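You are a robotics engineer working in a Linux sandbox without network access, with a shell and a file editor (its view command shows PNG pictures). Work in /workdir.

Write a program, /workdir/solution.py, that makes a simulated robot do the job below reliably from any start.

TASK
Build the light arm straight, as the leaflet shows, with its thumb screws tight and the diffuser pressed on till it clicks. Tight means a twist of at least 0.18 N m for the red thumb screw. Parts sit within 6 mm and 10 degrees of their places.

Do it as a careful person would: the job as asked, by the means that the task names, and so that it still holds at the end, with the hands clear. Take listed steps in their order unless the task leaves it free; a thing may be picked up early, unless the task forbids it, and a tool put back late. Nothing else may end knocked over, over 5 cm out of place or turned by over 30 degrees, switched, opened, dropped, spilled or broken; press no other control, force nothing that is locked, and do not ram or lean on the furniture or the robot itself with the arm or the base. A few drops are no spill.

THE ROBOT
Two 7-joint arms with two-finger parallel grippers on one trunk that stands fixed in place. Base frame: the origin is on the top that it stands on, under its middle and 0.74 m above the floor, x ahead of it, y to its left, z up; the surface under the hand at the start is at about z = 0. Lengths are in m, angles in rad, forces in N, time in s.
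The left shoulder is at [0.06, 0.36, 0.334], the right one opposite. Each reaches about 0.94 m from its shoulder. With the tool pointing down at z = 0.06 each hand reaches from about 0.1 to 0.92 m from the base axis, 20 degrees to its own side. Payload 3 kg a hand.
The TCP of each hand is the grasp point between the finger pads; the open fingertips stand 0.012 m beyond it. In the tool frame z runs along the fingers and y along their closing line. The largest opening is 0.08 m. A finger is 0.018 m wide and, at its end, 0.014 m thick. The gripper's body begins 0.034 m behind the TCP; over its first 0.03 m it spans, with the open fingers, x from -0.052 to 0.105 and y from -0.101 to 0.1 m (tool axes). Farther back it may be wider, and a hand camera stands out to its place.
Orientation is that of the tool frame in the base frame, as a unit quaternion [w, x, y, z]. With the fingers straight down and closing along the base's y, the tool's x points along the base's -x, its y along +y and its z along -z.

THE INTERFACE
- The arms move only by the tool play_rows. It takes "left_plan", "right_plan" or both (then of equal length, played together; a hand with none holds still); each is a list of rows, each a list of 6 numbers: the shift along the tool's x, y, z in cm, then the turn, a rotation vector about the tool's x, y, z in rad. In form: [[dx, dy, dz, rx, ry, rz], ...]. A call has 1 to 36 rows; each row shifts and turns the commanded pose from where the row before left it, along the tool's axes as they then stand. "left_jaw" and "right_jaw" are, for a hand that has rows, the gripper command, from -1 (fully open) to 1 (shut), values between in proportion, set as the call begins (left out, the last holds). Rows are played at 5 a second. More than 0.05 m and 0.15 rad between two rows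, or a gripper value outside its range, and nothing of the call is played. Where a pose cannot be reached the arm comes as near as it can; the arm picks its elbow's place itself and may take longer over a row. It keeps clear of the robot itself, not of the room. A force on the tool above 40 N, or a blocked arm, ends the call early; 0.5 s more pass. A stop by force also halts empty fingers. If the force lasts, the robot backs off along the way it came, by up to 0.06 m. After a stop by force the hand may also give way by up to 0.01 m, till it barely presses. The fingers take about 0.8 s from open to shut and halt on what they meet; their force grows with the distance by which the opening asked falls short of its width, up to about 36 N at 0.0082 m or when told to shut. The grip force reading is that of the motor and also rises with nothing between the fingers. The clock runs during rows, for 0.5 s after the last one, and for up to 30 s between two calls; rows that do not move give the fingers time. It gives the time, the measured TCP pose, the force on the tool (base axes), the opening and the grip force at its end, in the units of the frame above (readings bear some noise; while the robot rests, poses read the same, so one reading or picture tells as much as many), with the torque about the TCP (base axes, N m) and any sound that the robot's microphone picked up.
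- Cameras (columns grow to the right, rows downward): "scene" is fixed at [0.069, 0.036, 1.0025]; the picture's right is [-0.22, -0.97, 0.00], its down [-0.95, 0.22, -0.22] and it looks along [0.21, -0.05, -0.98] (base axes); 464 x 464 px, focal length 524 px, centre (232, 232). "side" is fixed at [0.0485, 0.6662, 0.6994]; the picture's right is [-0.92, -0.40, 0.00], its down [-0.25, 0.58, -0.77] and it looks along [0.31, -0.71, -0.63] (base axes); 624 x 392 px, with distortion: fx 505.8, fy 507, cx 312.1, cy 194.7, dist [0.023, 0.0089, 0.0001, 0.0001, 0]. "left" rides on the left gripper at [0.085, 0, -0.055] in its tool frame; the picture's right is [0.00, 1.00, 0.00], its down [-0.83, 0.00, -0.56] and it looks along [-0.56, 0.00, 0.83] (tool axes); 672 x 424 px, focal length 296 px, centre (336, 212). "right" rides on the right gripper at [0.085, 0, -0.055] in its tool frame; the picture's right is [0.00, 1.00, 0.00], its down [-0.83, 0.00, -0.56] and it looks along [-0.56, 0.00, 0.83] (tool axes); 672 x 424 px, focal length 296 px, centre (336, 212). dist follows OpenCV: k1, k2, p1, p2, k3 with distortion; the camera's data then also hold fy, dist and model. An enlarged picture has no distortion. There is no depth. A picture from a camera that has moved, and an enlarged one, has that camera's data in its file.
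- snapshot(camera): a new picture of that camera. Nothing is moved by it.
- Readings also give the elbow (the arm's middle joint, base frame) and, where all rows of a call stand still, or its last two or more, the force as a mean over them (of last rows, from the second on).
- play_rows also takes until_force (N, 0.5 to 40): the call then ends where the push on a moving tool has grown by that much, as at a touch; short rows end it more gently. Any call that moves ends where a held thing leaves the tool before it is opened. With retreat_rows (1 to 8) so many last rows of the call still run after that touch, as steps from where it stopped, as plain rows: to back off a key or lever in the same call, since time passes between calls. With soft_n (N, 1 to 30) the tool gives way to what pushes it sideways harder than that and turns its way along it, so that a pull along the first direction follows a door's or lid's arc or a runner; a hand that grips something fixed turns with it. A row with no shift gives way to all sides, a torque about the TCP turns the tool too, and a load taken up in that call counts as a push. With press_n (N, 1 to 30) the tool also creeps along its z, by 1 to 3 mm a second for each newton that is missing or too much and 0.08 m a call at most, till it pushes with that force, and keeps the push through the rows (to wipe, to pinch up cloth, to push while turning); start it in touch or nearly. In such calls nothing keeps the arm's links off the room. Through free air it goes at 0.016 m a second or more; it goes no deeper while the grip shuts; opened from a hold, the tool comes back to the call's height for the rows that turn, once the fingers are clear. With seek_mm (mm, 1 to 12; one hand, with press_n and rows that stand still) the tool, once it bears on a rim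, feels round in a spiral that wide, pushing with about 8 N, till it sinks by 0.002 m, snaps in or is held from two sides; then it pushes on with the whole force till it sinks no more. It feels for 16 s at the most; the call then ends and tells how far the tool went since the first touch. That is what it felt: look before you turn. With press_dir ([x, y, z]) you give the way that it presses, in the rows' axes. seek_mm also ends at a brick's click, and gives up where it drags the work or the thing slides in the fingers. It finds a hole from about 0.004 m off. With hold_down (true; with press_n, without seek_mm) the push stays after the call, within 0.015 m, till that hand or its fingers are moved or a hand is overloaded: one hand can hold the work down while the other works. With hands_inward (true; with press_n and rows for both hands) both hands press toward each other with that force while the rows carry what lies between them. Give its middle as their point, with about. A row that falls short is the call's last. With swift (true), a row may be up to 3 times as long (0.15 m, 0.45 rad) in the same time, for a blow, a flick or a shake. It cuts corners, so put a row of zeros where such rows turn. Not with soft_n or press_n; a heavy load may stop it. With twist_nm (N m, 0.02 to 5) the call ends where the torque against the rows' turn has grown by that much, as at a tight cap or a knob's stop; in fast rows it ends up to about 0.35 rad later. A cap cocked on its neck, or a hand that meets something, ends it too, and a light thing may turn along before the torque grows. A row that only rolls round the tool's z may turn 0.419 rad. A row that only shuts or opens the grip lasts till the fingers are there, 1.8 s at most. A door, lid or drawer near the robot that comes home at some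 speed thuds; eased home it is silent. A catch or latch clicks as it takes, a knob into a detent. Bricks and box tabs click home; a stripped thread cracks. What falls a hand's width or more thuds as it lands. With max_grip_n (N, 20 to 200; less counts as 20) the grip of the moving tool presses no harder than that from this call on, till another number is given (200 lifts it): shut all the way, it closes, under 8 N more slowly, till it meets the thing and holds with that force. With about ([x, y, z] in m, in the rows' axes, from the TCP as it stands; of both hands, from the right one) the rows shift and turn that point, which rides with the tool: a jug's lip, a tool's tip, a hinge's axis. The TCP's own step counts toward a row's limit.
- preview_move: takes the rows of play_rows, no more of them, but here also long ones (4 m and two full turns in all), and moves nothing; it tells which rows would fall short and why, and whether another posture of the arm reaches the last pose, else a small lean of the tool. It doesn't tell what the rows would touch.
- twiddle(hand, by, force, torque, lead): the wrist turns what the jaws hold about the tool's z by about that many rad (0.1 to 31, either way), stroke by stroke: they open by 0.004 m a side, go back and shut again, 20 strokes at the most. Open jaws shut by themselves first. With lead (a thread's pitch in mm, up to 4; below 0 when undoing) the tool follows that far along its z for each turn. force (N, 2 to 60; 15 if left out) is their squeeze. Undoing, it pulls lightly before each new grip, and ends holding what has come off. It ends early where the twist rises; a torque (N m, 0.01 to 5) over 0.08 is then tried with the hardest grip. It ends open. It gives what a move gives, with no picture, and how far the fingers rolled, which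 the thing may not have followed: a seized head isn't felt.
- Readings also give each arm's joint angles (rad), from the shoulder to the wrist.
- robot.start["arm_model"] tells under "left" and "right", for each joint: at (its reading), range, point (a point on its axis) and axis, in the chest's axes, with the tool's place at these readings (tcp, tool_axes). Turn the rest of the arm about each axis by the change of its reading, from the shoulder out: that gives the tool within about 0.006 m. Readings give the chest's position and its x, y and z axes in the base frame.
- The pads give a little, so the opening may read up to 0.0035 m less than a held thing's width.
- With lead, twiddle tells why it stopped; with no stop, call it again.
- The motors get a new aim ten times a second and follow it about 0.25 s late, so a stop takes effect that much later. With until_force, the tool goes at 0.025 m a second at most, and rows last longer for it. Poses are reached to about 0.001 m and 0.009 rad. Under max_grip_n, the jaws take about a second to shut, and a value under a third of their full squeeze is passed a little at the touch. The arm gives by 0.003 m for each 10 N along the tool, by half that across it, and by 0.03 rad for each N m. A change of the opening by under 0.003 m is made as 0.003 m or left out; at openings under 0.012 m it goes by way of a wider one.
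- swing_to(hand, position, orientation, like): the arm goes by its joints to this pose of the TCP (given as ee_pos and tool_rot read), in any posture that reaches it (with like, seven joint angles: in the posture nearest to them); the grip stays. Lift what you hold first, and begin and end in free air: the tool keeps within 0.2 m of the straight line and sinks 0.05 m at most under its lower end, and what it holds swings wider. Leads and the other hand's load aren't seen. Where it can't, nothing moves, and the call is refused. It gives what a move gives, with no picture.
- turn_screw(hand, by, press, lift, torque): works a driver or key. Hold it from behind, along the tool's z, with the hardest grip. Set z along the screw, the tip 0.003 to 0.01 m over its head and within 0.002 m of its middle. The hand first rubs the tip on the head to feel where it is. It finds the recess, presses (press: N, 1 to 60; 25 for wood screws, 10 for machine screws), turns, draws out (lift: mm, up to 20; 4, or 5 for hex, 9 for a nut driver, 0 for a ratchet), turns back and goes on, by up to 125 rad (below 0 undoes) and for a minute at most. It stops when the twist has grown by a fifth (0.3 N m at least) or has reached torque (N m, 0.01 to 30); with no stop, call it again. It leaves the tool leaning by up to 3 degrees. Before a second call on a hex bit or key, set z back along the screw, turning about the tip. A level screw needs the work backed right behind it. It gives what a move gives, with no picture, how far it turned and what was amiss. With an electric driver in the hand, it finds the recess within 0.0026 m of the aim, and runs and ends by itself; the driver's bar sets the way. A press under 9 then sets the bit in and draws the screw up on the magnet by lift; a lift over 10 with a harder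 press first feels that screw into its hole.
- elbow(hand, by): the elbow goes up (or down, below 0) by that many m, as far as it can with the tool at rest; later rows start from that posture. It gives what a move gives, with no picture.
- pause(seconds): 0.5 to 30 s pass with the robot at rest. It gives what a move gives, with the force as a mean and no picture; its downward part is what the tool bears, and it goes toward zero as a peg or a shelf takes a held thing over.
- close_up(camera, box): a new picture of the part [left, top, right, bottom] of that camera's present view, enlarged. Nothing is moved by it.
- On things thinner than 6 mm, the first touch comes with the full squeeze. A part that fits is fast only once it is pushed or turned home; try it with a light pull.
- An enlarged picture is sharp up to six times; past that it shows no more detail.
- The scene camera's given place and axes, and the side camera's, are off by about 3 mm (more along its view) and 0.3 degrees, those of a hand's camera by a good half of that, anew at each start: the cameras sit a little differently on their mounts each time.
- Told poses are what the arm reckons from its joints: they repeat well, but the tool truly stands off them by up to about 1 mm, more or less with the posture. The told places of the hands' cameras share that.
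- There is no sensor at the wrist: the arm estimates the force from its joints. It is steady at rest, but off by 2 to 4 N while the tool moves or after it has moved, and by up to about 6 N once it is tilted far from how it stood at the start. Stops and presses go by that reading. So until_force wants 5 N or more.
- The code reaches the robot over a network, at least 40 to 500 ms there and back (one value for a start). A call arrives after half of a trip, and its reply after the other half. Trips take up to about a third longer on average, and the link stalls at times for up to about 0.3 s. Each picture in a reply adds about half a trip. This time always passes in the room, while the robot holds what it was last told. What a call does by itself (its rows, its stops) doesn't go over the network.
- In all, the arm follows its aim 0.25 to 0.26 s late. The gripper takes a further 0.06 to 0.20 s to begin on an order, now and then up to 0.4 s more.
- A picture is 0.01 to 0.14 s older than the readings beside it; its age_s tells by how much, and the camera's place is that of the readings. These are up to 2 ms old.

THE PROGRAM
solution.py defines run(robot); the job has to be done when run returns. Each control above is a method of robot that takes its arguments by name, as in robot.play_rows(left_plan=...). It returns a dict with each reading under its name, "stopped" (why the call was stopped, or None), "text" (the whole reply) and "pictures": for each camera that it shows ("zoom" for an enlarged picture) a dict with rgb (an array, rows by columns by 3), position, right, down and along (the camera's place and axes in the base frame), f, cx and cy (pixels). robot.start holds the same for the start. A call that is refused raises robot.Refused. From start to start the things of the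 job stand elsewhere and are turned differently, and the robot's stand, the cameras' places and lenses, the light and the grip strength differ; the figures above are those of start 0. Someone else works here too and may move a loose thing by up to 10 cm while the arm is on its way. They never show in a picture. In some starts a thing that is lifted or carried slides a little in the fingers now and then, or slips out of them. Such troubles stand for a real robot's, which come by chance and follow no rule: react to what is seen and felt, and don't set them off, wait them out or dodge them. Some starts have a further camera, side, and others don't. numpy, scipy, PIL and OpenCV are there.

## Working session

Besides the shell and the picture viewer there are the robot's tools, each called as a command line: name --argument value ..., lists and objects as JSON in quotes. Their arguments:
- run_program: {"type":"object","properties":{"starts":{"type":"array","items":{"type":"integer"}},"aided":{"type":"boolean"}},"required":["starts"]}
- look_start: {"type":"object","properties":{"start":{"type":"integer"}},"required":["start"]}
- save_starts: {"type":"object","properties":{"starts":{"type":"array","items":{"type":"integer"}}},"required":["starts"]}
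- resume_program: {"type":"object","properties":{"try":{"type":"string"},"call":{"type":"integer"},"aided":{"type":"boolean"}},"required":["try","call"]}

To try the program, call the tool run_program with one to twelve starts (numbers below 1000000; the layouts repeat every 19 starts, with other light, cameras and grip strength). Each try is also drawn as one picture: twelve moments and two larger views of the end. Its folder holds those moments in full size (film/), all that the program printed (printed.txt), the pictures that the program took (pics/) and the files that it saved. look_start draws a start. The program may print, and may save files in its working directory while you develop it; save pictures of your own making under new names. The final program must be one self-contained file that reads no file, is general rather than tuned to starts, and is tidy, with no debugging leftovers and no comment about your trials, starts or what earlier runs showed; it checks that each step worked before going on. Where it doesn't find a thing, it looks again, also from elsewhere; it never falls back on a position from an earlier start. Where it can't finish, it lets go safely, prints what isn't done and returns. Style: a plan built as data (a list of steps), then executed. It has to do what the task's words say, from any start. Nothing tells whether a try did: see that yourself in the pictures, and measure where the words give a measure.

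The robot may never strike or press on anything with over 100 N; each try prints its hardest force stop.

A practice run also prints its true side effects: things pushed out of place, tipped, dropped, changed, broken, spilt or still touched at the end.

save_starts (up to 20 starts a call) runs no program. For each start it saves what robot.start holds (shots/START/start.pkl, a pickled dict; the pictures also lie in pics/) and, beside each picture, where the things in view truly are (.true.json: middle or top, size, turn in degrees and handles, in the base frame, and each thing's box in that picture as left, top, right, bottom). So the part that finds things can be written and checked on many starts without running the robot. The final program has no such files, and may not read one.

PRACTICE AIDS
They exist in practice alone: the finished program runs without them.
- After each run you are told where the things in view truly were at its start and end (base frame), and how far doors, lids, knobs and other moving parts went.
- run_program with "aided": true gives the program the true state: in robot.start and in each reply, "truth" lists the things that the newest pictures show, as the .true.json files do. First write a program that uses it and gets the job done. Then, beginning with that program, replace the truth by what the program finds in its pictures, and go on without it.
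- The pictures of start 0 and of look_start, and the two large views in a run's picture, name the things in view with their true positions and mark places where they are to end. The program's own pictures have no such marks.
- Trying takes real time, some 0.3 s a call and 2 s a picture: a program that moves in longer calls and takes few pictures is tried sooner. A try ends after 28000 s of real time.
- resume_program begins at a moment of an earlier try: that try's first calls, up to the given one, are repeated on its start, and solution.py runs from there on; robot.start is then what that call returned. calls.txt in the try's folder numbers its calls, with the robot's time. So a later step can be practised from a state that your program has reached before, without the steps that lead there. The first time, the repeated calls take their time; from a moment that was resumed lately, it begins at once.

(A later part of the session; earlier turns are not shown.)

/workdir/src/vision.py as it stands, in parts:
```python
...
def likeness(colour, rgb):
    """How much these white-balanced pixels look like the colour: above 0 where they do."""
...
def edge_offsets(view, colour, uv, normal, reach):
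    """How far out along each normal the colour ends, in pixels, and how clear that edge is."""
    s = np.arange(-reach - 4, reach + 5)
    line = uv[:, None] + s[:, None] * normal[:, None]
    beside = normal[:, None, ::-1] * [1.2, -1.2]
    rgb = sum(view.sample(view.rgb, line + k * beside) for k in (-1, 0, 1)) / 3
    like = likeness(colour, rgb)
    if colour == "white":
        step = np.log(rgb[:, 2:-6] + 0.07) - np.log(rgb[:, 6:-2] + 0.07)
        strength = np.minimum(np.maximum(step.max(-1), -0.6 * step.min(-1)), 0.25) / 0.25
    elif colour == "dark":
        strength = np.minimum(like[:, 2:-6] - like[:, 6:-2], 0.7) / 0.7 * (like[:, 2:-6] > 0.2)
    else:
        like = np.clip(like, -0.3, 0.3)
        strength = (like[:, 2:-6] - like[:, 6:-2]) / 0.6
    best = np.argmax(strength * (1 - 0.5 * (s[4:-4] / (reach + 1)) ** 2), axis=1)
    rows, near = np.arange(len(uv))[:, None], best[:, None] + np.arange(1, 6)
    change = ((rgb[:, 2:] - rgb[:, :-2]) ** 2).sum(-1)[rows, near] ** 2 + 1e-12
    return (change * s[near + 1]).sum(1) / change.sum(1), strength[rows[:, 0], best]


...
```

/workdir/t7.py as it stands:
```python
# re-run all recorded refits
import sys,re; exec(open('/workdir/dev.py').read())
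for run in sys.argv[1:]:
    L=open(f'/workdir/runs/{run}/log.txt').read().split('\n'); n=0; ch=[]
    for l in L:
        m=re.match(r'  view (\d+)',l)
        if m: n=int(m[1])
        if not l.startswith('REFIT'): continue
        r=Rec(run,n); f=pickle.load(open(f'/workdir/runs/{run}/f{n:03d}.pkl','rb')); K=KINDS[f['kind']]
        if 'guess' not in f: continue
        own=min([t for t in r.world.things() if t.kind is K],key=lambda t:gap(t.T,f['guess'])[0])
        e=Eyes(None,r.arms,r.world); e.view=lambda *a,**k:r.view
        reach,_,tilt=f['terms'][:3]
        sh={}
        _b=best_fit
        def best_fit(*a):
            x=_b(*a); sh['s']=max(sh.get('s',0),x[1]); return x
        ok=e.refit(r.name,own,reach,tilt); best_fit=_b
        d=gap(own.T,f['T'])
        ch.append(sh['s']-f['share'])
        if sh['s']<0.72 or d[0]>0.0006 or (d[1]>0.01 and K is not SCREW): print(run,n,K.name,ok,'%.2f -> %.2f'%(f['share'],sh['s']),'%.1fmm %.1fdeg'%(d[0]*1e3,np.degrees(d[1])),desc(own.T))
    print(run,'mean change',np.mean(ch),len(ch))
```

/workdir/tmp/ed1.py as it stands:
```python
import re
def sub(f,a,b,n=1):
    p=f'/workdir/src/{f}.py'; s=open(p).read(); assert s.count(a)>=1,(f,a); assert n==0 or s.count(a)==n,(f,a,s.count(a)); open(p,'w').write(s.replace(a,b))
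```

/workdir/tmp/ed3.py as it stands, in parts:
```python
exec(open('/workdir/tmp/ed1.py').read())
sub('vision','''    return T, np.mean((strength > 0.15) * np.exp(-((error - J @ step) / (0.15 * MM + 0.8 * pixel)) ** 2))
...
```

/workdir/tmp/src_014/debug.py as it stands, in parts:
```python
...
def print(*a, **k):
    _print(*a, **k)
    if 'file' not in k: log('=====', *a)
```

View /workdir/tmp/sv.png

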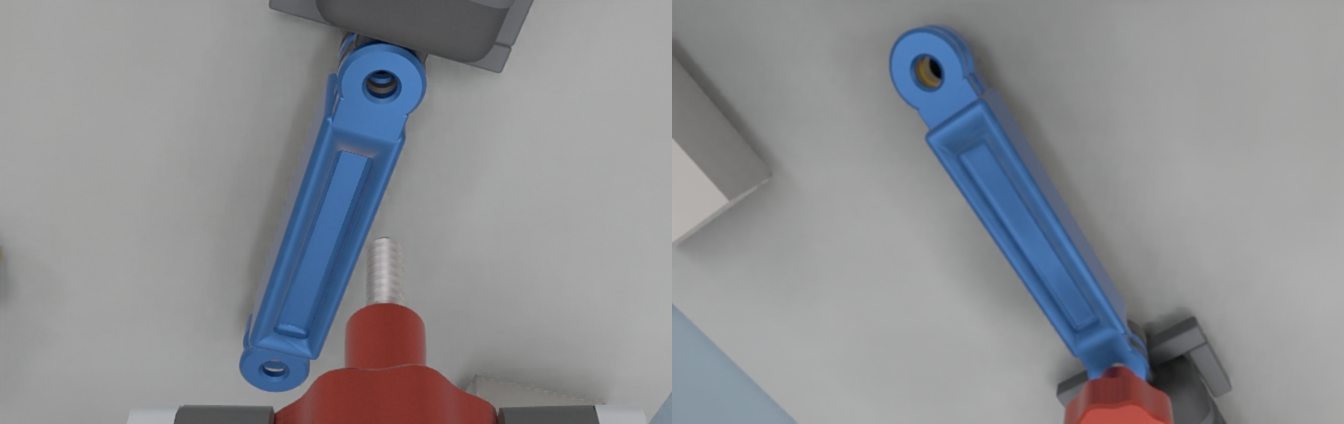

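```bash
cd /workdir && cat > tmp/ed4.py <<'E'
exec(open('/workdir/tmp/ed1.py').read())
sub('vision','''    else:
        like = np.clip(like, -0.3, 0.3)
        strength = (like[:, 2:-6] - like[:, 6:-2]) / 0.6
''','''    elif colour == "grey":
        like = np.clip(like, -0.3, 0.3)
        strength = (like[:, 2:-6] - like[:, 6:-2]) / 0.6
    else:
        behind = np.maximum(np.median(like[:, -4:], axis=1), likeness(colour, np.ones(3)))
        like = np.clip(like - behind[:, None], 0.05, 0.4)
        strength = (like[:, 2:-6] - like[:, 6:-2]) / 0.35
''')
E
python3 tmp/ed4.py; OMP_NUM_THREADS=1 python3 t7.py 014_start0 014_start1 014_start8 014_start15 | awk '$0 !~ /lamp/ || $8<0.8 || $2>195'; head -40 t3.py; echo; head -30 t4.py; ls shots
```

```text
014_start0 8 long blue arm True 0.87 -> 0.95 1.1mm 0.7deg [271.2  221.8    7.58] yaw -29.95 up [-0.05  0.81]
014_start0 9 long blue arm True 0.87 -> 0.93 1.1mm 1.0deg [271.15 221.61   7.06] yaw -29.93 up [-0.35  0.78]
014_start0 33 long blue arm True 0.39 -> 0.91 0.8mm 0.8deg [366.26  53.48   8.53] yaw -89.96 up [-0.29 -0.07]
014_start0 34 long blue arm True 0.34 -> 0.89 3.6mm 0.5deg [364.13  55.49   7.91] yaw -90.48 up [-0.3  -0.09]
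014_start0 35 long blue arm True 0.36 -> 0.89 3.5mm 0.2deg [364.12  55.49   7.96] yaw -90.47 up [-0.3  -0.09]
014_start0 64 long blue arm True 0.71 -> 0.83 0.5mm 0.8deg [364.74  55.68   7.53] yaw -90.44 up [-0.3  -0.02]
014_start0 67 short gold arm True 0.65 -> 0.70 0.0mm 0.1deg [363.94 -10.43   7.33] yaw -90.55 up [-0.18  0.12]
014_start0 100 video lamp True 0.72 -> 0.73 0.5mm 22.3deg [363.46 -76.86   7.45] yaw -113.48 up [-0.28 -0.01]
014_start0 112 short gold arm True 0.81 -> 0.79 0.7mm 0.3deg [366.13 -12.64   8.25] yaw -91.61 up [-0.36  0.16]
014_start0 129 short gold arm True 0.62 -> 0.73 7.7mm 0.7deg [365.32 -20.15   7.26] yaw -90.65 up [-0.36  0.03]
014_start0 176 short gold arm True 0.56 -> 0.90 0.7mm 0.1deg [365.98 -13.18   8.67] yaw -91.00 up [-0.46 -0.16]
014_start0 189 short gold arm True 0.74 -> 0.75 4.8mm 0.1deg [365.13 -19.05   6.67] yaw -91.06 up [-0.45 -0.39]
014_start0 202 video lamp True 0.85 -> 0.88 0.0mm 11.4deg [365.03 -80.65   8.38] yaw -79.77 up [-0.25  0.2 ]
014_start0 mean change 0.06701508458664636 94
014_start1 8 long blue arm True 0.90 -> 0.94 0.3mm 1.3deg [266.55  75.59   8.24] yaw 137.87 up [-0.54 -0.34]
014_start1 9 long blue arm True 0.92 -> 0.93 0.4mm 1.7deg [266.48  75.61   8.32] yaw 137.84 up [-0.51 -0.03]
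014_start1 22 red thumb screw True 0.78 -> 0.85 2.4mm 13.2deg [399.67 -28.86  21.36] yaw -21.99 up [ 77.16 -12.84]
014_start1 58 long blue arm True 0.86 -> 0.91 1.4mm 0.2deg [363.96  53.65   9.16] yaw -90.35 up [-0.12 -0.11]
014_start1 67 short gold arm True 0.90 -> 0.90 0.7mm 1.5deg [284.56 -73.97   8.64] yaw 159.86 up [-1.04 -0.32]
014_start1 90 short gold arm True 0.30 -> 0.81 2.7mm 3.2deg [362.56 -10.63   9.2 ] yaw -89.91 up [-0.22 -0.17]
014_start1 91 short gold arm True 0.30 -> 0.81 2.6mm 3.1deg [362.56 -10.65   9.22] yaw -89.92 up [-0.22 -0.17]
014_start1 mean change 0.022628809938373292 59
014_start8 49 short gold arm True 0.84 -> 0.89 0.8mm 3.5deg [178.89  -0.94   0.21] yaw -0.43 up [0.04 1.64]
014_start8 53 long blue arm True 0.82 -> 0.88 0.7mm 0.1deg [364.69 -45.51   7.85] yaw -90.11 up [ 0.01 -0.09]
014_start8 mean change 0.009165941498800097 26
014_start15 27 short gold arm True 0.93 -> 0.92 0.6mm 1.1deg [355.78  34.21   8.56] yaw 152.32 up [-0.77 -0.11]
014_start15 mean change 0.006606872860614232 3
exec(open('dev.py').read())
import re
r=Rec('012_start0',23); print({k:v for k,v in r.pic.items() if k!='rgb'})
for run in sys.argv[1:]:
    L=open(f'runs/{run}/log.txt').read().split('\n'); n=0
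    for l in L:
        if l.startswith('  view'): n=int(l.split()[1]); cam=l.split()[2]
        if cam!='scene' if n else False:
            if 'identify red' in l or (l.startswith('REFIT') and 'red' in l and abs(float(re.findall(r'up \[(.*?)\]',l)[0].split()[2]))<0.6):
                r=Rec(run,n); T0=pickle.load(open(f'runs/{run}/f{n:03d}.pkl','rb'))['T']; own=min([t for t in r.world.loose if t.kind is SCREW],key=lambda t:gap(t.T,T0)[0])
                hid=r.world.solids([own])+r.arms.solids(r.name); s,T=r.world.identify(r.view,r.world.maps(r.view,hid),SCREW,r.view.project(own.middle),hid)
                print(run,n,cam,'%.2f'%s,'mid',np.round(apply(T,SCREW.middle)*1000,1),'heading %.1f tilt %.1f'%(np.degrees(np.arctan2(T[1,2],T[0,2])),np.degrees(np.arccos(T[2,2]))),'phi %.0f'%np.degrees(np.arcsin(unit(T[:3,3]-r.view.eye)@T[:3,2])))
            if 'OFFERED' in l or l.startswith('HELD') and 'red' in l:
                r=Rec(run,n); f=pickle.load(open(f'runs/{run}/f{n:03d}.pkl','rb')); T,s=best_fit(r.view,SCREW,[f['guess']],r.arms.solids(r.name),*f['terms']); H=inv(r.tool)@T
                print(run,n,cam,l[:7],'%.2f'%s,np.round(T[:3,3]*1000,2),np.round(T[:3,2],3),'in tool',np.round(H[:3,3]*1000,2),np.round(H[:3,2],3),'tip',np.round(apply(T,[0,0,-0.045])*1000,2))

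exec(open('dev.py').read())
r=Rec('012_start15',63); f=pickle.load(open('runs/012_start15/f063.pkl','rb'))
g=Grasp(inv(f['T'])@r.tool,0.0095); print(desc(g.tool), g.tool[:3,2])
for o in grasps(SCREW,-g.tool[:3,2],LEAST_SPREAD,np.pi):
    if -o.tool[2,2]>=np.cos(0.26): print(np.round(o.tool[:3,3]*1000,1),np.round(o.tool[:3,2],2),'par %.2f'%(o.tool[:3,1]@g.tool[:3,1]),hands_fit(g,o),[ (round(1000*hand_distance(a.tool,a.width+s,hand_points(b.tool,b.width+s)),1),round(1000*hand_distance(a.tool,a.width,apply(b.tool,BODY_POINTS)),1)) for a,b in ((g,o),(o,g)) for s in (0,WIDE)]) if abs(o.tool[:3,1]@g.tool[:3,1])>0.95 and o.width>0.02 else None
print('mounts')
w=r.world
for K,p,yaw in ((LAMP,[0.254,-0.270,0],8),(DIFFUSER,[0.135,-0.217,0],0),(LAMP,[0.158,-0.255,0],87),(SCREW,[0.141,-0.238,0],-58)):
    w.set_board(pose([0.315,0.0935,0.008])@turn(z=-np.pi/2)); w.built=[Thing(GRIP,w.board.T)]; t=Thing(K,K.lying(K.ups[0],np.radians(yaw),np.array(p))); w.loose=[t]; pl=Planner(r.arms,w); r.arms.reading['left_joint angles']=r.arms.parked['left']; r.arms.reading['right_joint angles']=r.arms.parked['right']
    n=0; print(K.name,'inside',w.inside_board(t.points).max())
    for gr in sorted(grasps(K,t.T[2,:3]),key=lambda g:strain(g,t.T@g.tool))[:400:16]:
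        tool=t.T@gr.tool; a,b=pl.room(tool,gr.width+NARROW,[t])
        print('  ',np.round(tool[:3,3]*1000),np.round(tool[:3,2],2),np.round(tool[:3,1],2),'ground %.1f least %.1f'%(a*1000,b*1000),clears_itself(K,gr),[bool(r.arms.postures(h,[above(tool),tool],alone=True)) for h in HANDS],[len(postures(h,tool)) for h in HANDS])
0
1
10
11
12
13
14
15
16
17
18
2
3
4
5
6
7
8
9
```

```bash
cd /workdir && for r in 0 1 8 15; do echo "--- $r"; grep -E "REFUSED|swing_to|PICKING|ASIDE|=====" runs/014_start$r/log.txt | sed -E 's/ F\[[^]]*\] w [0-9.]* gf [0-9-]*//; s/\{\} -> //' | grep -B2 -A1 REFUSED | cut -c1-330 | head -50; done
```

```text
--- 0
   161.4 swing_to right [ 419.7 -379.9  330.2] q[-0.05 -0.59 -0.    2.64 -0.    1.08 -0.05] (3.0s)
   164.9 swing_to left [401.9  -0.9 215. ] q[ 0.15 -0.02  0.79  2.71  0.54 -0.17 -0.66] (2.4s)
   REFUSED swing_to {'hand': 'left', 'position': array([0.366, 0.093, 0.115]), 'orientation': [-0.000208192675420692, 0.7775789019236184, 0.6287843833965511, 0.0010986972689267442], 'like': array([ 0.454,  0.045,  0.257,  2.709, -0.036,  0.389, -1.037])} it found no way there; nothing moved
   REFUSED swing_to {'hand': 'left', 'position': array([0.366, 0.093, 0.115]), 'orientation': [-0.000208192675420692, 0.7775789019236184, 0.6287843833965511, 0.0010986972689267442], 'like': array([ 0.144,  0.052,  0.558,  2.709, -0.078,  0.39 , -1.007])} it found no way there; nothing moved
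   REFUSED swing_to {'hand': 'left', 'position': array([0.366, 0.093, 0.115]), 'orientation': [-0.000208192675420692, 0.7775789019236184, 0.6287843833965511, 0.0010986972689267442], 'like': array([ 0.821,  0.044, -0.101,  2.709,  0.006,  0.389, -1.067])} it found no way there; nothing moved
===== Trying to stand the first thumb screw in its joint: the left arm finds no way there
--- 1
   398.8 swing_to right [315.  -27.6 279.2] q[ 0.83 -0.48  0.03  2.92 -0.47  0.14  0.63] (3.1s)
   414.2 swing_to left [419.7 390.6 330.4] q[-0.07 -0.59 -0.02  2.64 -0.    1.08 -0.08] (3.4s)
   REFUSED swing_to {'hand': 'right', 'position': array([0.365, 0.094, 0.115]), 'orientation': [0.0015552671932537868, 0.7379763727035741, 0.6748224305079039, 0.0017725006737768299], 'like': array([ 0.415,  0.408,  0.547,  2.224, -0.383,  0.596, -3.377])} it found no way there; nothing moved
   REFUSED swing_to {'hand': 'right', 'position': array([0.365, 0.094, 0.115]), 'orientation': [0.0015552671932537868, 0.7379763727035741, 0.6748224305079039, 0.0017725006737768299], 'like': array([ 0.158,  0.504,  0.803,  2.205, -0.609,  0.661, -3.227])} it found no way there; nothing moved
   420.3 swing_to right [369.3  31.3 202.6] q[ 0.15 -0.02  0.67  2.62 -0.67  0.11 -0.25] (3.8s)
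--- 8
--- 15
    73.4 swing_to right [405.2 100.4 114.5] q[ 0.6   0.43  0.32  2.12 -0.24  0.62 -1.45] (2.2s)
ASIDE right tool [ 196.9 -136.1   16.6] z [-0.01 -0.   -1.  ] y [ 0.02  1.   -0.  ] lean 1 open 23 cost 1.58 | grasp [  3.6  -2.2 -24.4] z [-0.96  0.28  0.01] w 9.1 [0.2s cpu]
   REFUSED swing_to {'hand': 'right', 'position': array([ 0.197, -0.136,  0.115]), 'orientation': [-0.006185245593084137, 0.008873971097489582, 0.9999414944690029, -5.489090204530716e-05], 'like': array([ 0.042,  0.217,  1.098,  2.628,  2.718, -0.454, -1.607])} it found no way there; nothing moved
   REFUSED swing_to {'hand': 'right', 'position': array([ 0.197, -0.136,  0.115]), 'orientation': [-0.006185245593084137, 0.008873971097489582, 0.9999414944690029, -5.489090204530716e-05], 'like': array([ 1.906,  0.195, -1.015,  2.626, -2.733, -0.452, -2.597])} it found no way there; nothing moved
===== Trying to slide the long blue arm into the grip: the right arm finds no way there
--
ASIDE right tool [ 194.4 -132.8   16.6] z [ 0.01 -0.01 -1.  ] y [-0.72 -0.69 -0.  ] lean 1 open 23 cost 1.86 | grasp [  3.6  -2.2 -24.4] z [-0.96  0.28  0.01] w 9.1 [0.3s cpu]
   101.1 swing_to right [ 496.5 -256.2  225.8] q[ 0.68 -0.24 -0.48  2.7  -1.16  0.42  0.48] (4.0s)
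   REFUSED swing_to {'hand': 'right', 'position': array([ 0.194, -0.133,  0.115]), 'orientation': [0.0023162784326617976, 0.920429558730364, -0.3908595235367426, 0.005735427645806348], 'like': array([ 2.026,  0.222, -1.11 ,  2.627, -2.706, -0.454,  1.333])} it found no way there; nothing moved
   REFUSED swing_to {'hand': 'right', 'position': array([ 0.194, -0.133,  0.115]), 'orientation': [0.0023162784326617976, 0.920429558730364, -0.3908595235367426, 0.005735427645806348], 'like': array([-1.115, -0.222,  2.032,  2.627, -2.706, -0.454,  1.333])} it found no way there; nothing moved
===== Trying to slide the long blue arm into the grip: the right arm finds no way there
   104.4 swing_to right [ 419.9 -380.3  329.7] q[ 0.02 -0.59 -0.07  2.64 -0.04  1.09 -0.02] (2.9s)
ASIDE right tool [ 193.1 -133.9   16.6] z [ 0.01  0.   -1.  ] y [-0.02 -1.   -0.  ] lean 1 open 23 cost 1.97 | grasp [  3.6  -2.2 -24.4] z [-0.96  0.28  0.01] w 9.1 [0.2s cpu]
   REFUSED swing_to {'hand': 'right', 'position': array([ 0.418, -0.085,  0.194]), 'orientation': [-0.10211698874847654, 0.9196388229049107, 0.27649664948629354, 0.259588441263989], 'like': array([ 0.139,  0.015,  0.723,  2.492,  2.193, -0.138,  1.187])} it found no way there; nothing moved
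   112.7 swing_to right [ 479.4 -114.3  331.6] q[ 0.2  -0.34  0.25  2.55  0.92  0.66  0.55] (2.9s)
   REFUSED swing_to {'hand': 'right', 'position': array([ 0.193, -0.134,  0.115]), 'orientation': [-5.489090204530716e-05, 0.9999414944690029, -0.008873971097489582, 0.006185245593084137], 'like': array([ 0.147,  0.181,  1.021,  2.634,  2.742, -0.438,  1.543])} it found no way there; nothing moved
   REFUSED swing_to {'hand': 'right', 'position': array([ 0.217, -0.007,  0.127]), 'orientation': [-0.17958833633742674, 0.9501305397427122, -0.2520155427417823, 0.038576587671056047], 'like': array([ 1.719,  0.116, -0.795,  2.609, -2.108, -0.162,  0.459])} it found no way there; nothing moved
   115.6 swing_to right [479.4 -86.2 324.4] q[ 0.56 -0.29  0.01  2.56  0.12  0.45  0.52] (2.6s)
   REFUSED swing_to {'hand': 'right', 'position': array([ 0.193, -0.134,  0.115]), 'orientation': [-5.489090204530716e-05, 0.9999414944690029, -0.008873971097489582, 0.006185245593084137], 'like': array([ 2.02 ,  0.2  , -1.095,  2.635, -2.737, -0.438,  0.583])} it found no way there; nothing moved
===== Trying to slide the long blue arm into the grip: the right arm finds no way there
--
ASIDE right tool [ 195.6 -137.2   16.6] z [-0.01  0.01 -1.  ] y [ 0.72  0.69 -0.  ] lean 1 open 23 cost 2.21 | grasp [  3.6  -2.2 -24.4] z [-0.96  0.28  0.01] w 9.1 [0.2s cpu]
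   127.9 swing_to right [448.6 -69.7 254.2] q[ 0.96 -0.16 -0.47  2.6  -1.59  0.09 -1.02] (5.6s)
   REFUSED swing_to {'hand': 'right', 'position': array([ 0.196, -0.137,  0.115]), 'orientation': [-0.005735427645806348, 0.3908595235367426, 0.920429558730364, 0.002316278432661791], 'like': array([ 1.935,  0.185, -1.045,  2.638, -2.729, -0.441, -1.817])} it found no way there; nothing moved
===== Trying to slide the long blue arm into the grip: the right arm finds no way there
--
   182.3 swing_to left [355.2  34.5 115.3] q[ 0.58  0.12  0.24  2.6  -0.07  0.42 -2.74] (2.7s)
ASIDE left tool [179.  179.5  13.7] z [ 0.02  0.01 -1.  ] y [-0.71 -0.71 -0.02] lean 1 open 23 cost 4.10 | grasp [ 0.4  1.1 13.7] z [-0.01 -0.02 -1.  ] w 16.0 [0.2s cpu]
   REFUSED swing_to {'hand': 'left', 'position': array([0.178, 0.178, 0.115]), 'orientation': [-0.00615416640078583, 0.9239062728375425, -0.38252477022881853, 0.005841695707702126], 'like': array([-0.642, -0.312,  1.423,  2.831, -2.422, -0.453, -0.677])} it found no way there; nothing moved
===== Trying to slide the long blue arm into the grip: the left arm finds no way there
```

```bash
cd /workdir && sed -n 150,182p runs/014_start0/log.txt | grep -v pause | cut -c1-250; echo; grep -n -A8 "414.2 swing" runs/014_start1/log.txt | cut -c1-200; grep -h "swing_to" runs/01[1-4]*/log.txt | grep -v REFUSED | sed -E 's/.*q\[(.*)\] .*/\1/' | python3 -c "
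import sys,numpy as np
Q=np.array([list(map(float,l.split())) for l in sys.stdin]); np.set_printoptions(precision=2,suppress=True); print(len(Q)); print(np.percentile(Q,[0,1,5,25,50,75,95,99,100],axis=0))"; grep -h REFUSED runs/01[1-3]*/log.txt | cut -c1-330
```

```text
   154.4 play_rows left {'left_plan': 1, 'until_force': 10} -> [338.8   6.2 160.9] F[0.8, 2.7, 1.5] w 0.0392 gf 0  (2.1s)
   155.8 play_rows left {'left_plan': 1, 'left_jaw': 1.0, 'max_grip_n': 200} -> [338.9   6.3 161.1] F[0.9, 3.0, 1.8] w 0.0239 gf 36  (1.8s)
   157.0 play_rows right {'right_plan': 1, 'right_jaw': 0.4425} -> [352.2  -5.6 140. ] F[3.7, 0.5, 0.0] w 0.0221 gf 0  (1.4s)
   158.8 play_rows right {'right_plan': 5} -> [394.3 -41.7 163. ] F[2.4, -0.3, -0.5] w 0.0221 gf 0  (1.9s)
   161.4 swing_to right {} -> [ 419.7 -379.9  330.2] F[0.5, -1.5, -0.3] w 0.0221 gf 0 q[-0.05 -0.59 -0.    2.64 -0.    1.08 -0.05] (3.0s)
  view 26 left f 731
HELD True red thumb screw share 0.98 (1) [339.7    5.85 160.25] yaw 118.75 up [-0.541 -0.174  0.823] moved [ 0.46 -0.16  0.01] 45.5deg hold [-0.27  0.25  1.09] axis [ 0.002  0.001 -1.   ] [0.1s cpu]
FETCHED left tool [366.   93.   59.9] z [ 0.  0. -1.] y [ 0.98 -0.21  0.  ] lean 0 open 38 cost 0.30 | grasp [0.2 0.3 1.1] z [ 0. -0. -1.] w 24.4 [4.2s cpu]
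   164.9 swing_to left {} -> [401.9  -0.9 215. ] F[-0.4, 1.9, 0.2] w 0.0239 gf 36 q[ 0.15 -0.02  0.79  2.71  0.54 -0.17 -0.66] (2.4s)
   REFUSED swing_to {'hand': 'left', 'position': array([0.366, 0.093, 0.115]), 'orientation': [-0.000208192675420692, 0.7775789019236184, 0.6287843833965511, 0.0010986972689267442], 'like': array([ 0.454,  0.045,  0.257,  2.709, -0.036,  0.389, -1.03
   REFUSED swing_to {'hand': 'left', 'position': array([0.366, 0.093, 0.115]), 'orientation': [-0.000208192675420692, 0.7775789019236184, 0.6287843833965511, 0.0010986972689267442], 'like': array([ 0.144,  0.052,  0.558,  2.709, -0.078,  0.39 , -1.00
   REFUSED swing_to {'hand': 'left', 'position': array([0.366, 0.093, 0.115]), 'orientation': [-0.000208192675420692, 0.7775789019236184, 0.6287843833965511, 0.0010986972689267442], 'like': array([ 0.821,  0.044, -0.101,  2.709,  0.006,  0.389, -1.06
===== Trying to stand the first thumb screw in its joint: the left arm finds no way there
SURVEY
   168.6 swing_to left {} -> [420.1 390.7 330.1] F[-0.5, 1.5, 0.6] w 0.0239 gf 36 q[-0.07 -0.58 -0.02  2.64 -0.01  1.09 -0.08] (3.4s)
  view 27 scene f 852
     identify red thumb screw 0.94 [502.6  -57.73  12.83] yaw 172.77 up [ 1.    -0.024 -0.003]
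     identify short gold arm 0.92 [284.71 -10.72  10.58] yaw 68.97 up [-0.056 -0.203  0.977]
     identify video lamp 0.90 [247.41 131.76   8.23] yaw 36.43 up [0.01 0.01 1.  ]
  view 28 scene f 826
     identify red thumb screw 0.90 [ 271.74 -144.17   20.65] yaw -160.36 up [ 0.874 -0.486  0.025]
     identify white diffuser 0.97 [ 300.45 -197.23   14.02] yaw 0.20 up [-0.183  0.188  0.965]
SURVEYED thumb [421. 390. 306.]; thumb [508. -36.  13.]; gold [283. -10.  19.]; lamp [237. 124.  18.]; thumb [ 263. -123.   20.]; diffuser [ 302. -199.   22.] [1.3s cpu]
FETCHED left tool [365.9  92.8  59.9] z [ 0.  0. -1.] y [0.95 0.31 0.  ] lean 0 open 38 cost 0.46 | grasp [0.2 0.3 1.1] z [ 0. -0. -1.] w 24.4 [0.1s cpu]
   175.5 swing_to left {} -> [365.5  92.4 114.5] F[-0.1, 1.3, 0.9] w 0.0239 gf 36 q[ 0.54  0.05  0.18  2.71 -0.02  0.39 -0.53] (3.0s)
  view 29 left f 938
REFIT True long blue arm share 0.59 (1) [366.32  53.23   8.38] yaw -89.85 up [-0.005 -0.     1.   ] moved [0.1  0.48 0.25] 0.1deg [0.1s cpu]
  view 30 left f 373

361:   414.2 swing_to left {} -> [419.7 390.6 330.4] F[-0.8, -1.3, 1.4] w 0.0227 gf 0 q[-0.07 -0.59 -0.02  2.64 -0.    1.08 -0.08] (3.4s)
362-   415.6 pause right {'seconds': 0.5} -> [337.5  -6.3 227.3] F[-0.9, -1.2, 1.2] w 0.0242 gf 30  (2.3s)
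363-  view 53 right f 718
364-HELD True red thumb screw share 0.96 (1) [337.54  -5.74 226.71] yaw -100.37 up [-0.474  0.319  0.821] moved [-0.32  0.11  0.34] 45.1deg hold [0.02 0.4  0.71] axis [ 0.001  0.005 -1.   ] [0.1s cpu]
365-FETCHED right tool [365.5  93.7  60. ] z [ 0.  0. -1.] y [ 1.   -0.09  0.  ] lean 0 open 39 cost 0.93 | grasp [0.2 0.3 0.7] z [-0. -0. -1.] w 24.7 [14.7s cpu]
366-   REFUSED swing_to {'hand': 'right', 'position': array([0.365, 0.094, 0.115]), 'orientation': [0.0015552671932537868, 0.7379763727035741, 0.6748224305079039, 0.0017725006737768299], 'like': array
367-   REFUSED swing_to {'hand': 'right', 'position': array([0.365, 0.094, 0.115]), 'orientation': [0.0015552671932537868, 0.7379763727035741, 0.6748224305079039, 0.0017725006737768299], 'like': array
368-   420.3 swing_to right {} -> [369.3  31.3 202.6] F[-0.2, -0.3, -1.6] w 0.0242 gf 30 q[ 0.15 -0.02  0.67  2.62 -0.67  0.11 -0.25] (3.8s)
369-   423.0 swing_to right {} -> [287.8 115.3 172.6] F[-0.3, -1.8, -0.9] w 0.0242 gf 30 q[ 0.12  0.23  0.93  2.46 -0.69  0.3  -1.44] (3.2s)
577
[[-1.83 -0.74 -1.54  1.64 -2.71 -0.46 -3.47]
 [-0.79 -0.59 -0.93  1.92 -1.52 -0.45 -3.37]
 [-0.3  -0.59 -0.07  2.1  -0.7   0.16 -2.9 ]
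 [-0.04 -0.58 -0.01  2.42 -0.14  0.43 -1.21]
 [ 0.43  0.04  0.21  2.64 -0.02  0.6  -0.21]
 [ 0.68  0.27  0.3   2.65  0.    1.08 -0.04]
 [ 0.9   0.46  1.14  2.88  1.    1.09  1.11]
 [ 1.81  0.66  1.51  2.92  2.59  1.35  1.84]
 [ 2.33  0.92  1.78  2.93  2.77  1.88  1.92]]
   REFUSED swing_to {'hand': 'right', 'position': array([ 0.263, -0.123,  0.115]), 'orientation': [0.0, 0.9799247046208296, 0.19936793441719716, 0.0], 'like': array([ 1.973, -0.533, -1.396,  2.914, -1.061,  0.611, -1.967])} it found no way there; nothing moved
   REFUSED swing_to {'hand': 'left', 'position': array([0.194, 0.07 , 0.115]), 'orientation': [0.0, 0.766044443118978, -0.6427876096865394, 0.0], 'like': array([-0.787,  0.901,  1.601,  2.858, -1.325,  0.94 , -2.537])} it found no way there; nothing moved
   REFUSED swing_to {'hand': 'left', 'position': array([0.194, 0.07 , 0.115]), 'orientation': [0.0, 0.766044443118978, -0.6427876096865394, 0.0], 'like': array([-0.82 ,  0.636,  1.667,  2.879, -1.151,  0.704, -2.627])} it found no way there; nothing moved
   REFUSED swing_to {'hand': 'left', 'position': array([0.194, 0.07 , 0.115]), 'orientation': [0.0, 0.9961946980917454, 0.08715574274765822, 0.0], 'like': array([-0.79 ,  0.857,  1.608,  2.86 , -1.301,  0.901, -0.977])} it found no way there; nothing moved
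   REFUSED swing_to {'hand': 'left', 'position': array([0.194, 0.07 , 0.115]), 'orientation': [0.0, 0.9961946980917454, 0.08715574274765822, 0.0], 'like': array([-0.825,  0.614,  1.675,  2.881, -1.133,  0.685, -1.067])} it found no way there; nothing moved
   REFUSED swing_to {'hand': 'left', 'position': array([0.194, 0.07 , 0.115]), 'orientation': [0.0, 0.9961946980917454, 0.08715574274765822, 0.0], 'like': array([-0.779,  1.239,  1.559,  2.845, -1.482,  1.25 , -0.917])} it found no way there; nothing moved
   REFUSED swing_to {'hand': 'right', 'position': array([0.532, 0.08 , 0.375]), 'orientation': [0.3302628079311665, 0.018633072517491828, 0.8868520524801909, 0.3226030429454317], 'like': array([ 0.157,  0.182,  0.822,  1.984,  1.8  , -0.262, -0.997])} it found no way there; nothing moved
   REFUSED swing_to {'hand': 'right', 'position': array([0.352, 0.086, 0.204]), 'orientation': [0.17395089907911307, -0.14569127252054706, 0.9409749921156146, 0.25115971419383865], 'like': array([ 0.279,  0.238,  0.904,  2.282,  1.978, -0.197, -1.243])} it found no way there; nothing moved
   REFUSED swing_to {'hand': 'right', 'position': array([ 0.363, -0.007,  0.143]), 'orientation': [0.15156849748725984, -0.18586929163197358, 0.9535842182262839, 0.1820899111632763], 'like': array([ 0.209,  0.222,  0.836,  2.466,  1.89 , -0.136, -1.317])} it found no way there; nothing moved
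   REFUSED swing_to {'hand': 'right', 'position': array([ 0.336, -0.06 ,  0.134]), 'orientation': [0.1497138137886407, -0.17274301617046853, 0.9662563272286341, 0.11871956206043077], 'like': array([ 0.042,  0.165,  1.041,  2.621,  1.805, -0.224, -1.158])} it found no way there; nothing moved
   REFUSED swing_to {'hand': 'right', 'position': array([ 0.304, -0.038,  0.12 ]), 'orientation': [0.1117447819026565, -0.22306602006746395, 0.9583309326669263, 0.13912755982381267], 'like': array([ 0.113,  0.244,  0.995,  2.531,  2.112, -0.212, -1.556])} it found no way there; nothing moved
   REFUSED swing_to {'hand': 'right', 'position': array([ 0.293, -0.055,  0.137]), 'orientation': [0.11761374592238436, -0.22398996964645715, 0.9653013016077733, 0.06472169174413368], 'like': array([ 0.139,  0.241,  1.021,  2.492,  2.26 , -0.401, -1.676])} it found no way there; nothing moved
   REFUSED swing_to {'hand': 'right', 'position': array([ 0.255, -0.098,  0.129]), 'orientation': [0.08839098531684526, -0.19689209643453798, 0.9761620530131779, 0.022982217765646396], 'like': array([ 0.137,  0.181,  1.041,  2.578,  2.424, -0.425, -1.729])} it found no way there; nothing moved
   REFUSED swing_to {'hand': 'right', 'position': array([ 0.31 , -0.083,  0.141]), 'orientation': [0.1500311677167261, -0.22029663432546445, 0.9627364628050322, 0.04580987670888358], 'like': array([ 0.12 ,  0.157,  1.01 ,  2.575,  2.16 , -0.369, -1.577])} it found no way there; nothing moved
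   REFUSED swing_to {'hand': 'right', 'position': array([0.366, 0.066, 0.156]), 'orientation': [0.17281100935287505, -0.28370626573028257, 0.9193904045797687, 0.210638063508161], 'like': array([ 0.294,  0.319,  0.83 ,  2.341,  1.724, -0.156, -1.337])} it found no way there; nothing moved
   REFUSED swing_to {'hand': 'right', 'position': array([ 0.228, -0.067,  0.134]), 'orientation': [0.10696454823003257, -0.24145713935943153, 0.9631131209125724, 0.05167350965775264], 'like': array([ 0.195,  0.151,  1.122,  2.603,  2.34 , -0.381, -1.598])} it found no way there; nothing moved
   REFUSED swing_to {'hand': 'right', 'position': array([ 0.336, -0.008,  0.149]), 'orientation': [0.23124894651580893, -0.3289802353162192, 0.9118705604580778, 0.082389383275301], 'like': array([ 0.989,  0.116,  0.184,  2.729,  1.025, -0.285, -0.587])} it found no way there; nothing moved
   REFUSED swing_to {'hand': 'right', 'position': array([ 0.336, -0.008,  0.149]), 'orientation': [0.23124894651580893, -0.3289802353162192, 0.9118705604580778, 0.082389383275301], 'like': array([ 1.225,  0.107, -0.069,  2.754,  0.902, -0.268, -0.467])} it found no way there; nothing moved
   REFUSED swing_to {'hand': 'right', 'position': array([ 0.336, -0.008,  0.149]), 'orientation': [0.23124894651580893, -0.3289802353162192, 0.9118705604580778, 0.082389383275301], 'like': array([ 0.738,  0.135,  0.449,  2.702,  1.139, -0.31 , -0.707])} it found no way there; nothing moved
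   REFUSED swing_to {'hand': 'left', 'position': array([0.4  , 0.242, 0.118]), 'orientation': [0.19985298731627596, 0.12512366453997123, 0.9444422683707264, 0.22897959242606333], 'like': array([-1.252,  0.485,  1.661,  2.816, -1.63 ,  1.009,  1.508])} it found no way there; nothing moved
   REFUSED swing_to {'hand': 'left', 'position': array([0.302, 0.037, 0.209]), 'orientation': [0.32644393538161004, 0.3241984805195746, 0.879091462174945, -0.12461100839204925], 'like': array([-1.096,  1.077,  1.774,  2.903, -2.055,  0.925,  1.513])} it found no way there; nothing moved
   REFUSED swing_to {'hand': 'left', 'position': array([0.33 , 0.077, 0.183]), 'orientation': [0.3203037718251869, 0.3574592658821689, 0.8772449224007749, 0.00834943780132466], 'like': array([-1.188,  0.771,  1.87 ,  2.886, -1.917,  0.867,  1.437])} it found no way there; nothing moved
   REFUSED swing_to {'hand': 'left', 'position': array([0.302, 0.037, 0.209]), 'orientation': [0.32644393538161004, 0.3241984805195746, 0.879091462174945, -0.12461100839204925], 'like': array([-1.16 ,  0.832,  1.864,  2.876, -2.024,  0.712,  1.633])} it found no way there; nothing moved
   REFUSED swing_to {'hand': 'left', 'position': array([0.444, 0.191, 0.346]), 'orientation': [0.7343595950796229, 0.1528002977824156, 0.44748981465589505, 0.48695063393667537], 'like': array([-0.837,  0.059,  1.707,  2.886, -2.18 ,  2.074,  1.926])} it found no way there; nothing moved
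```

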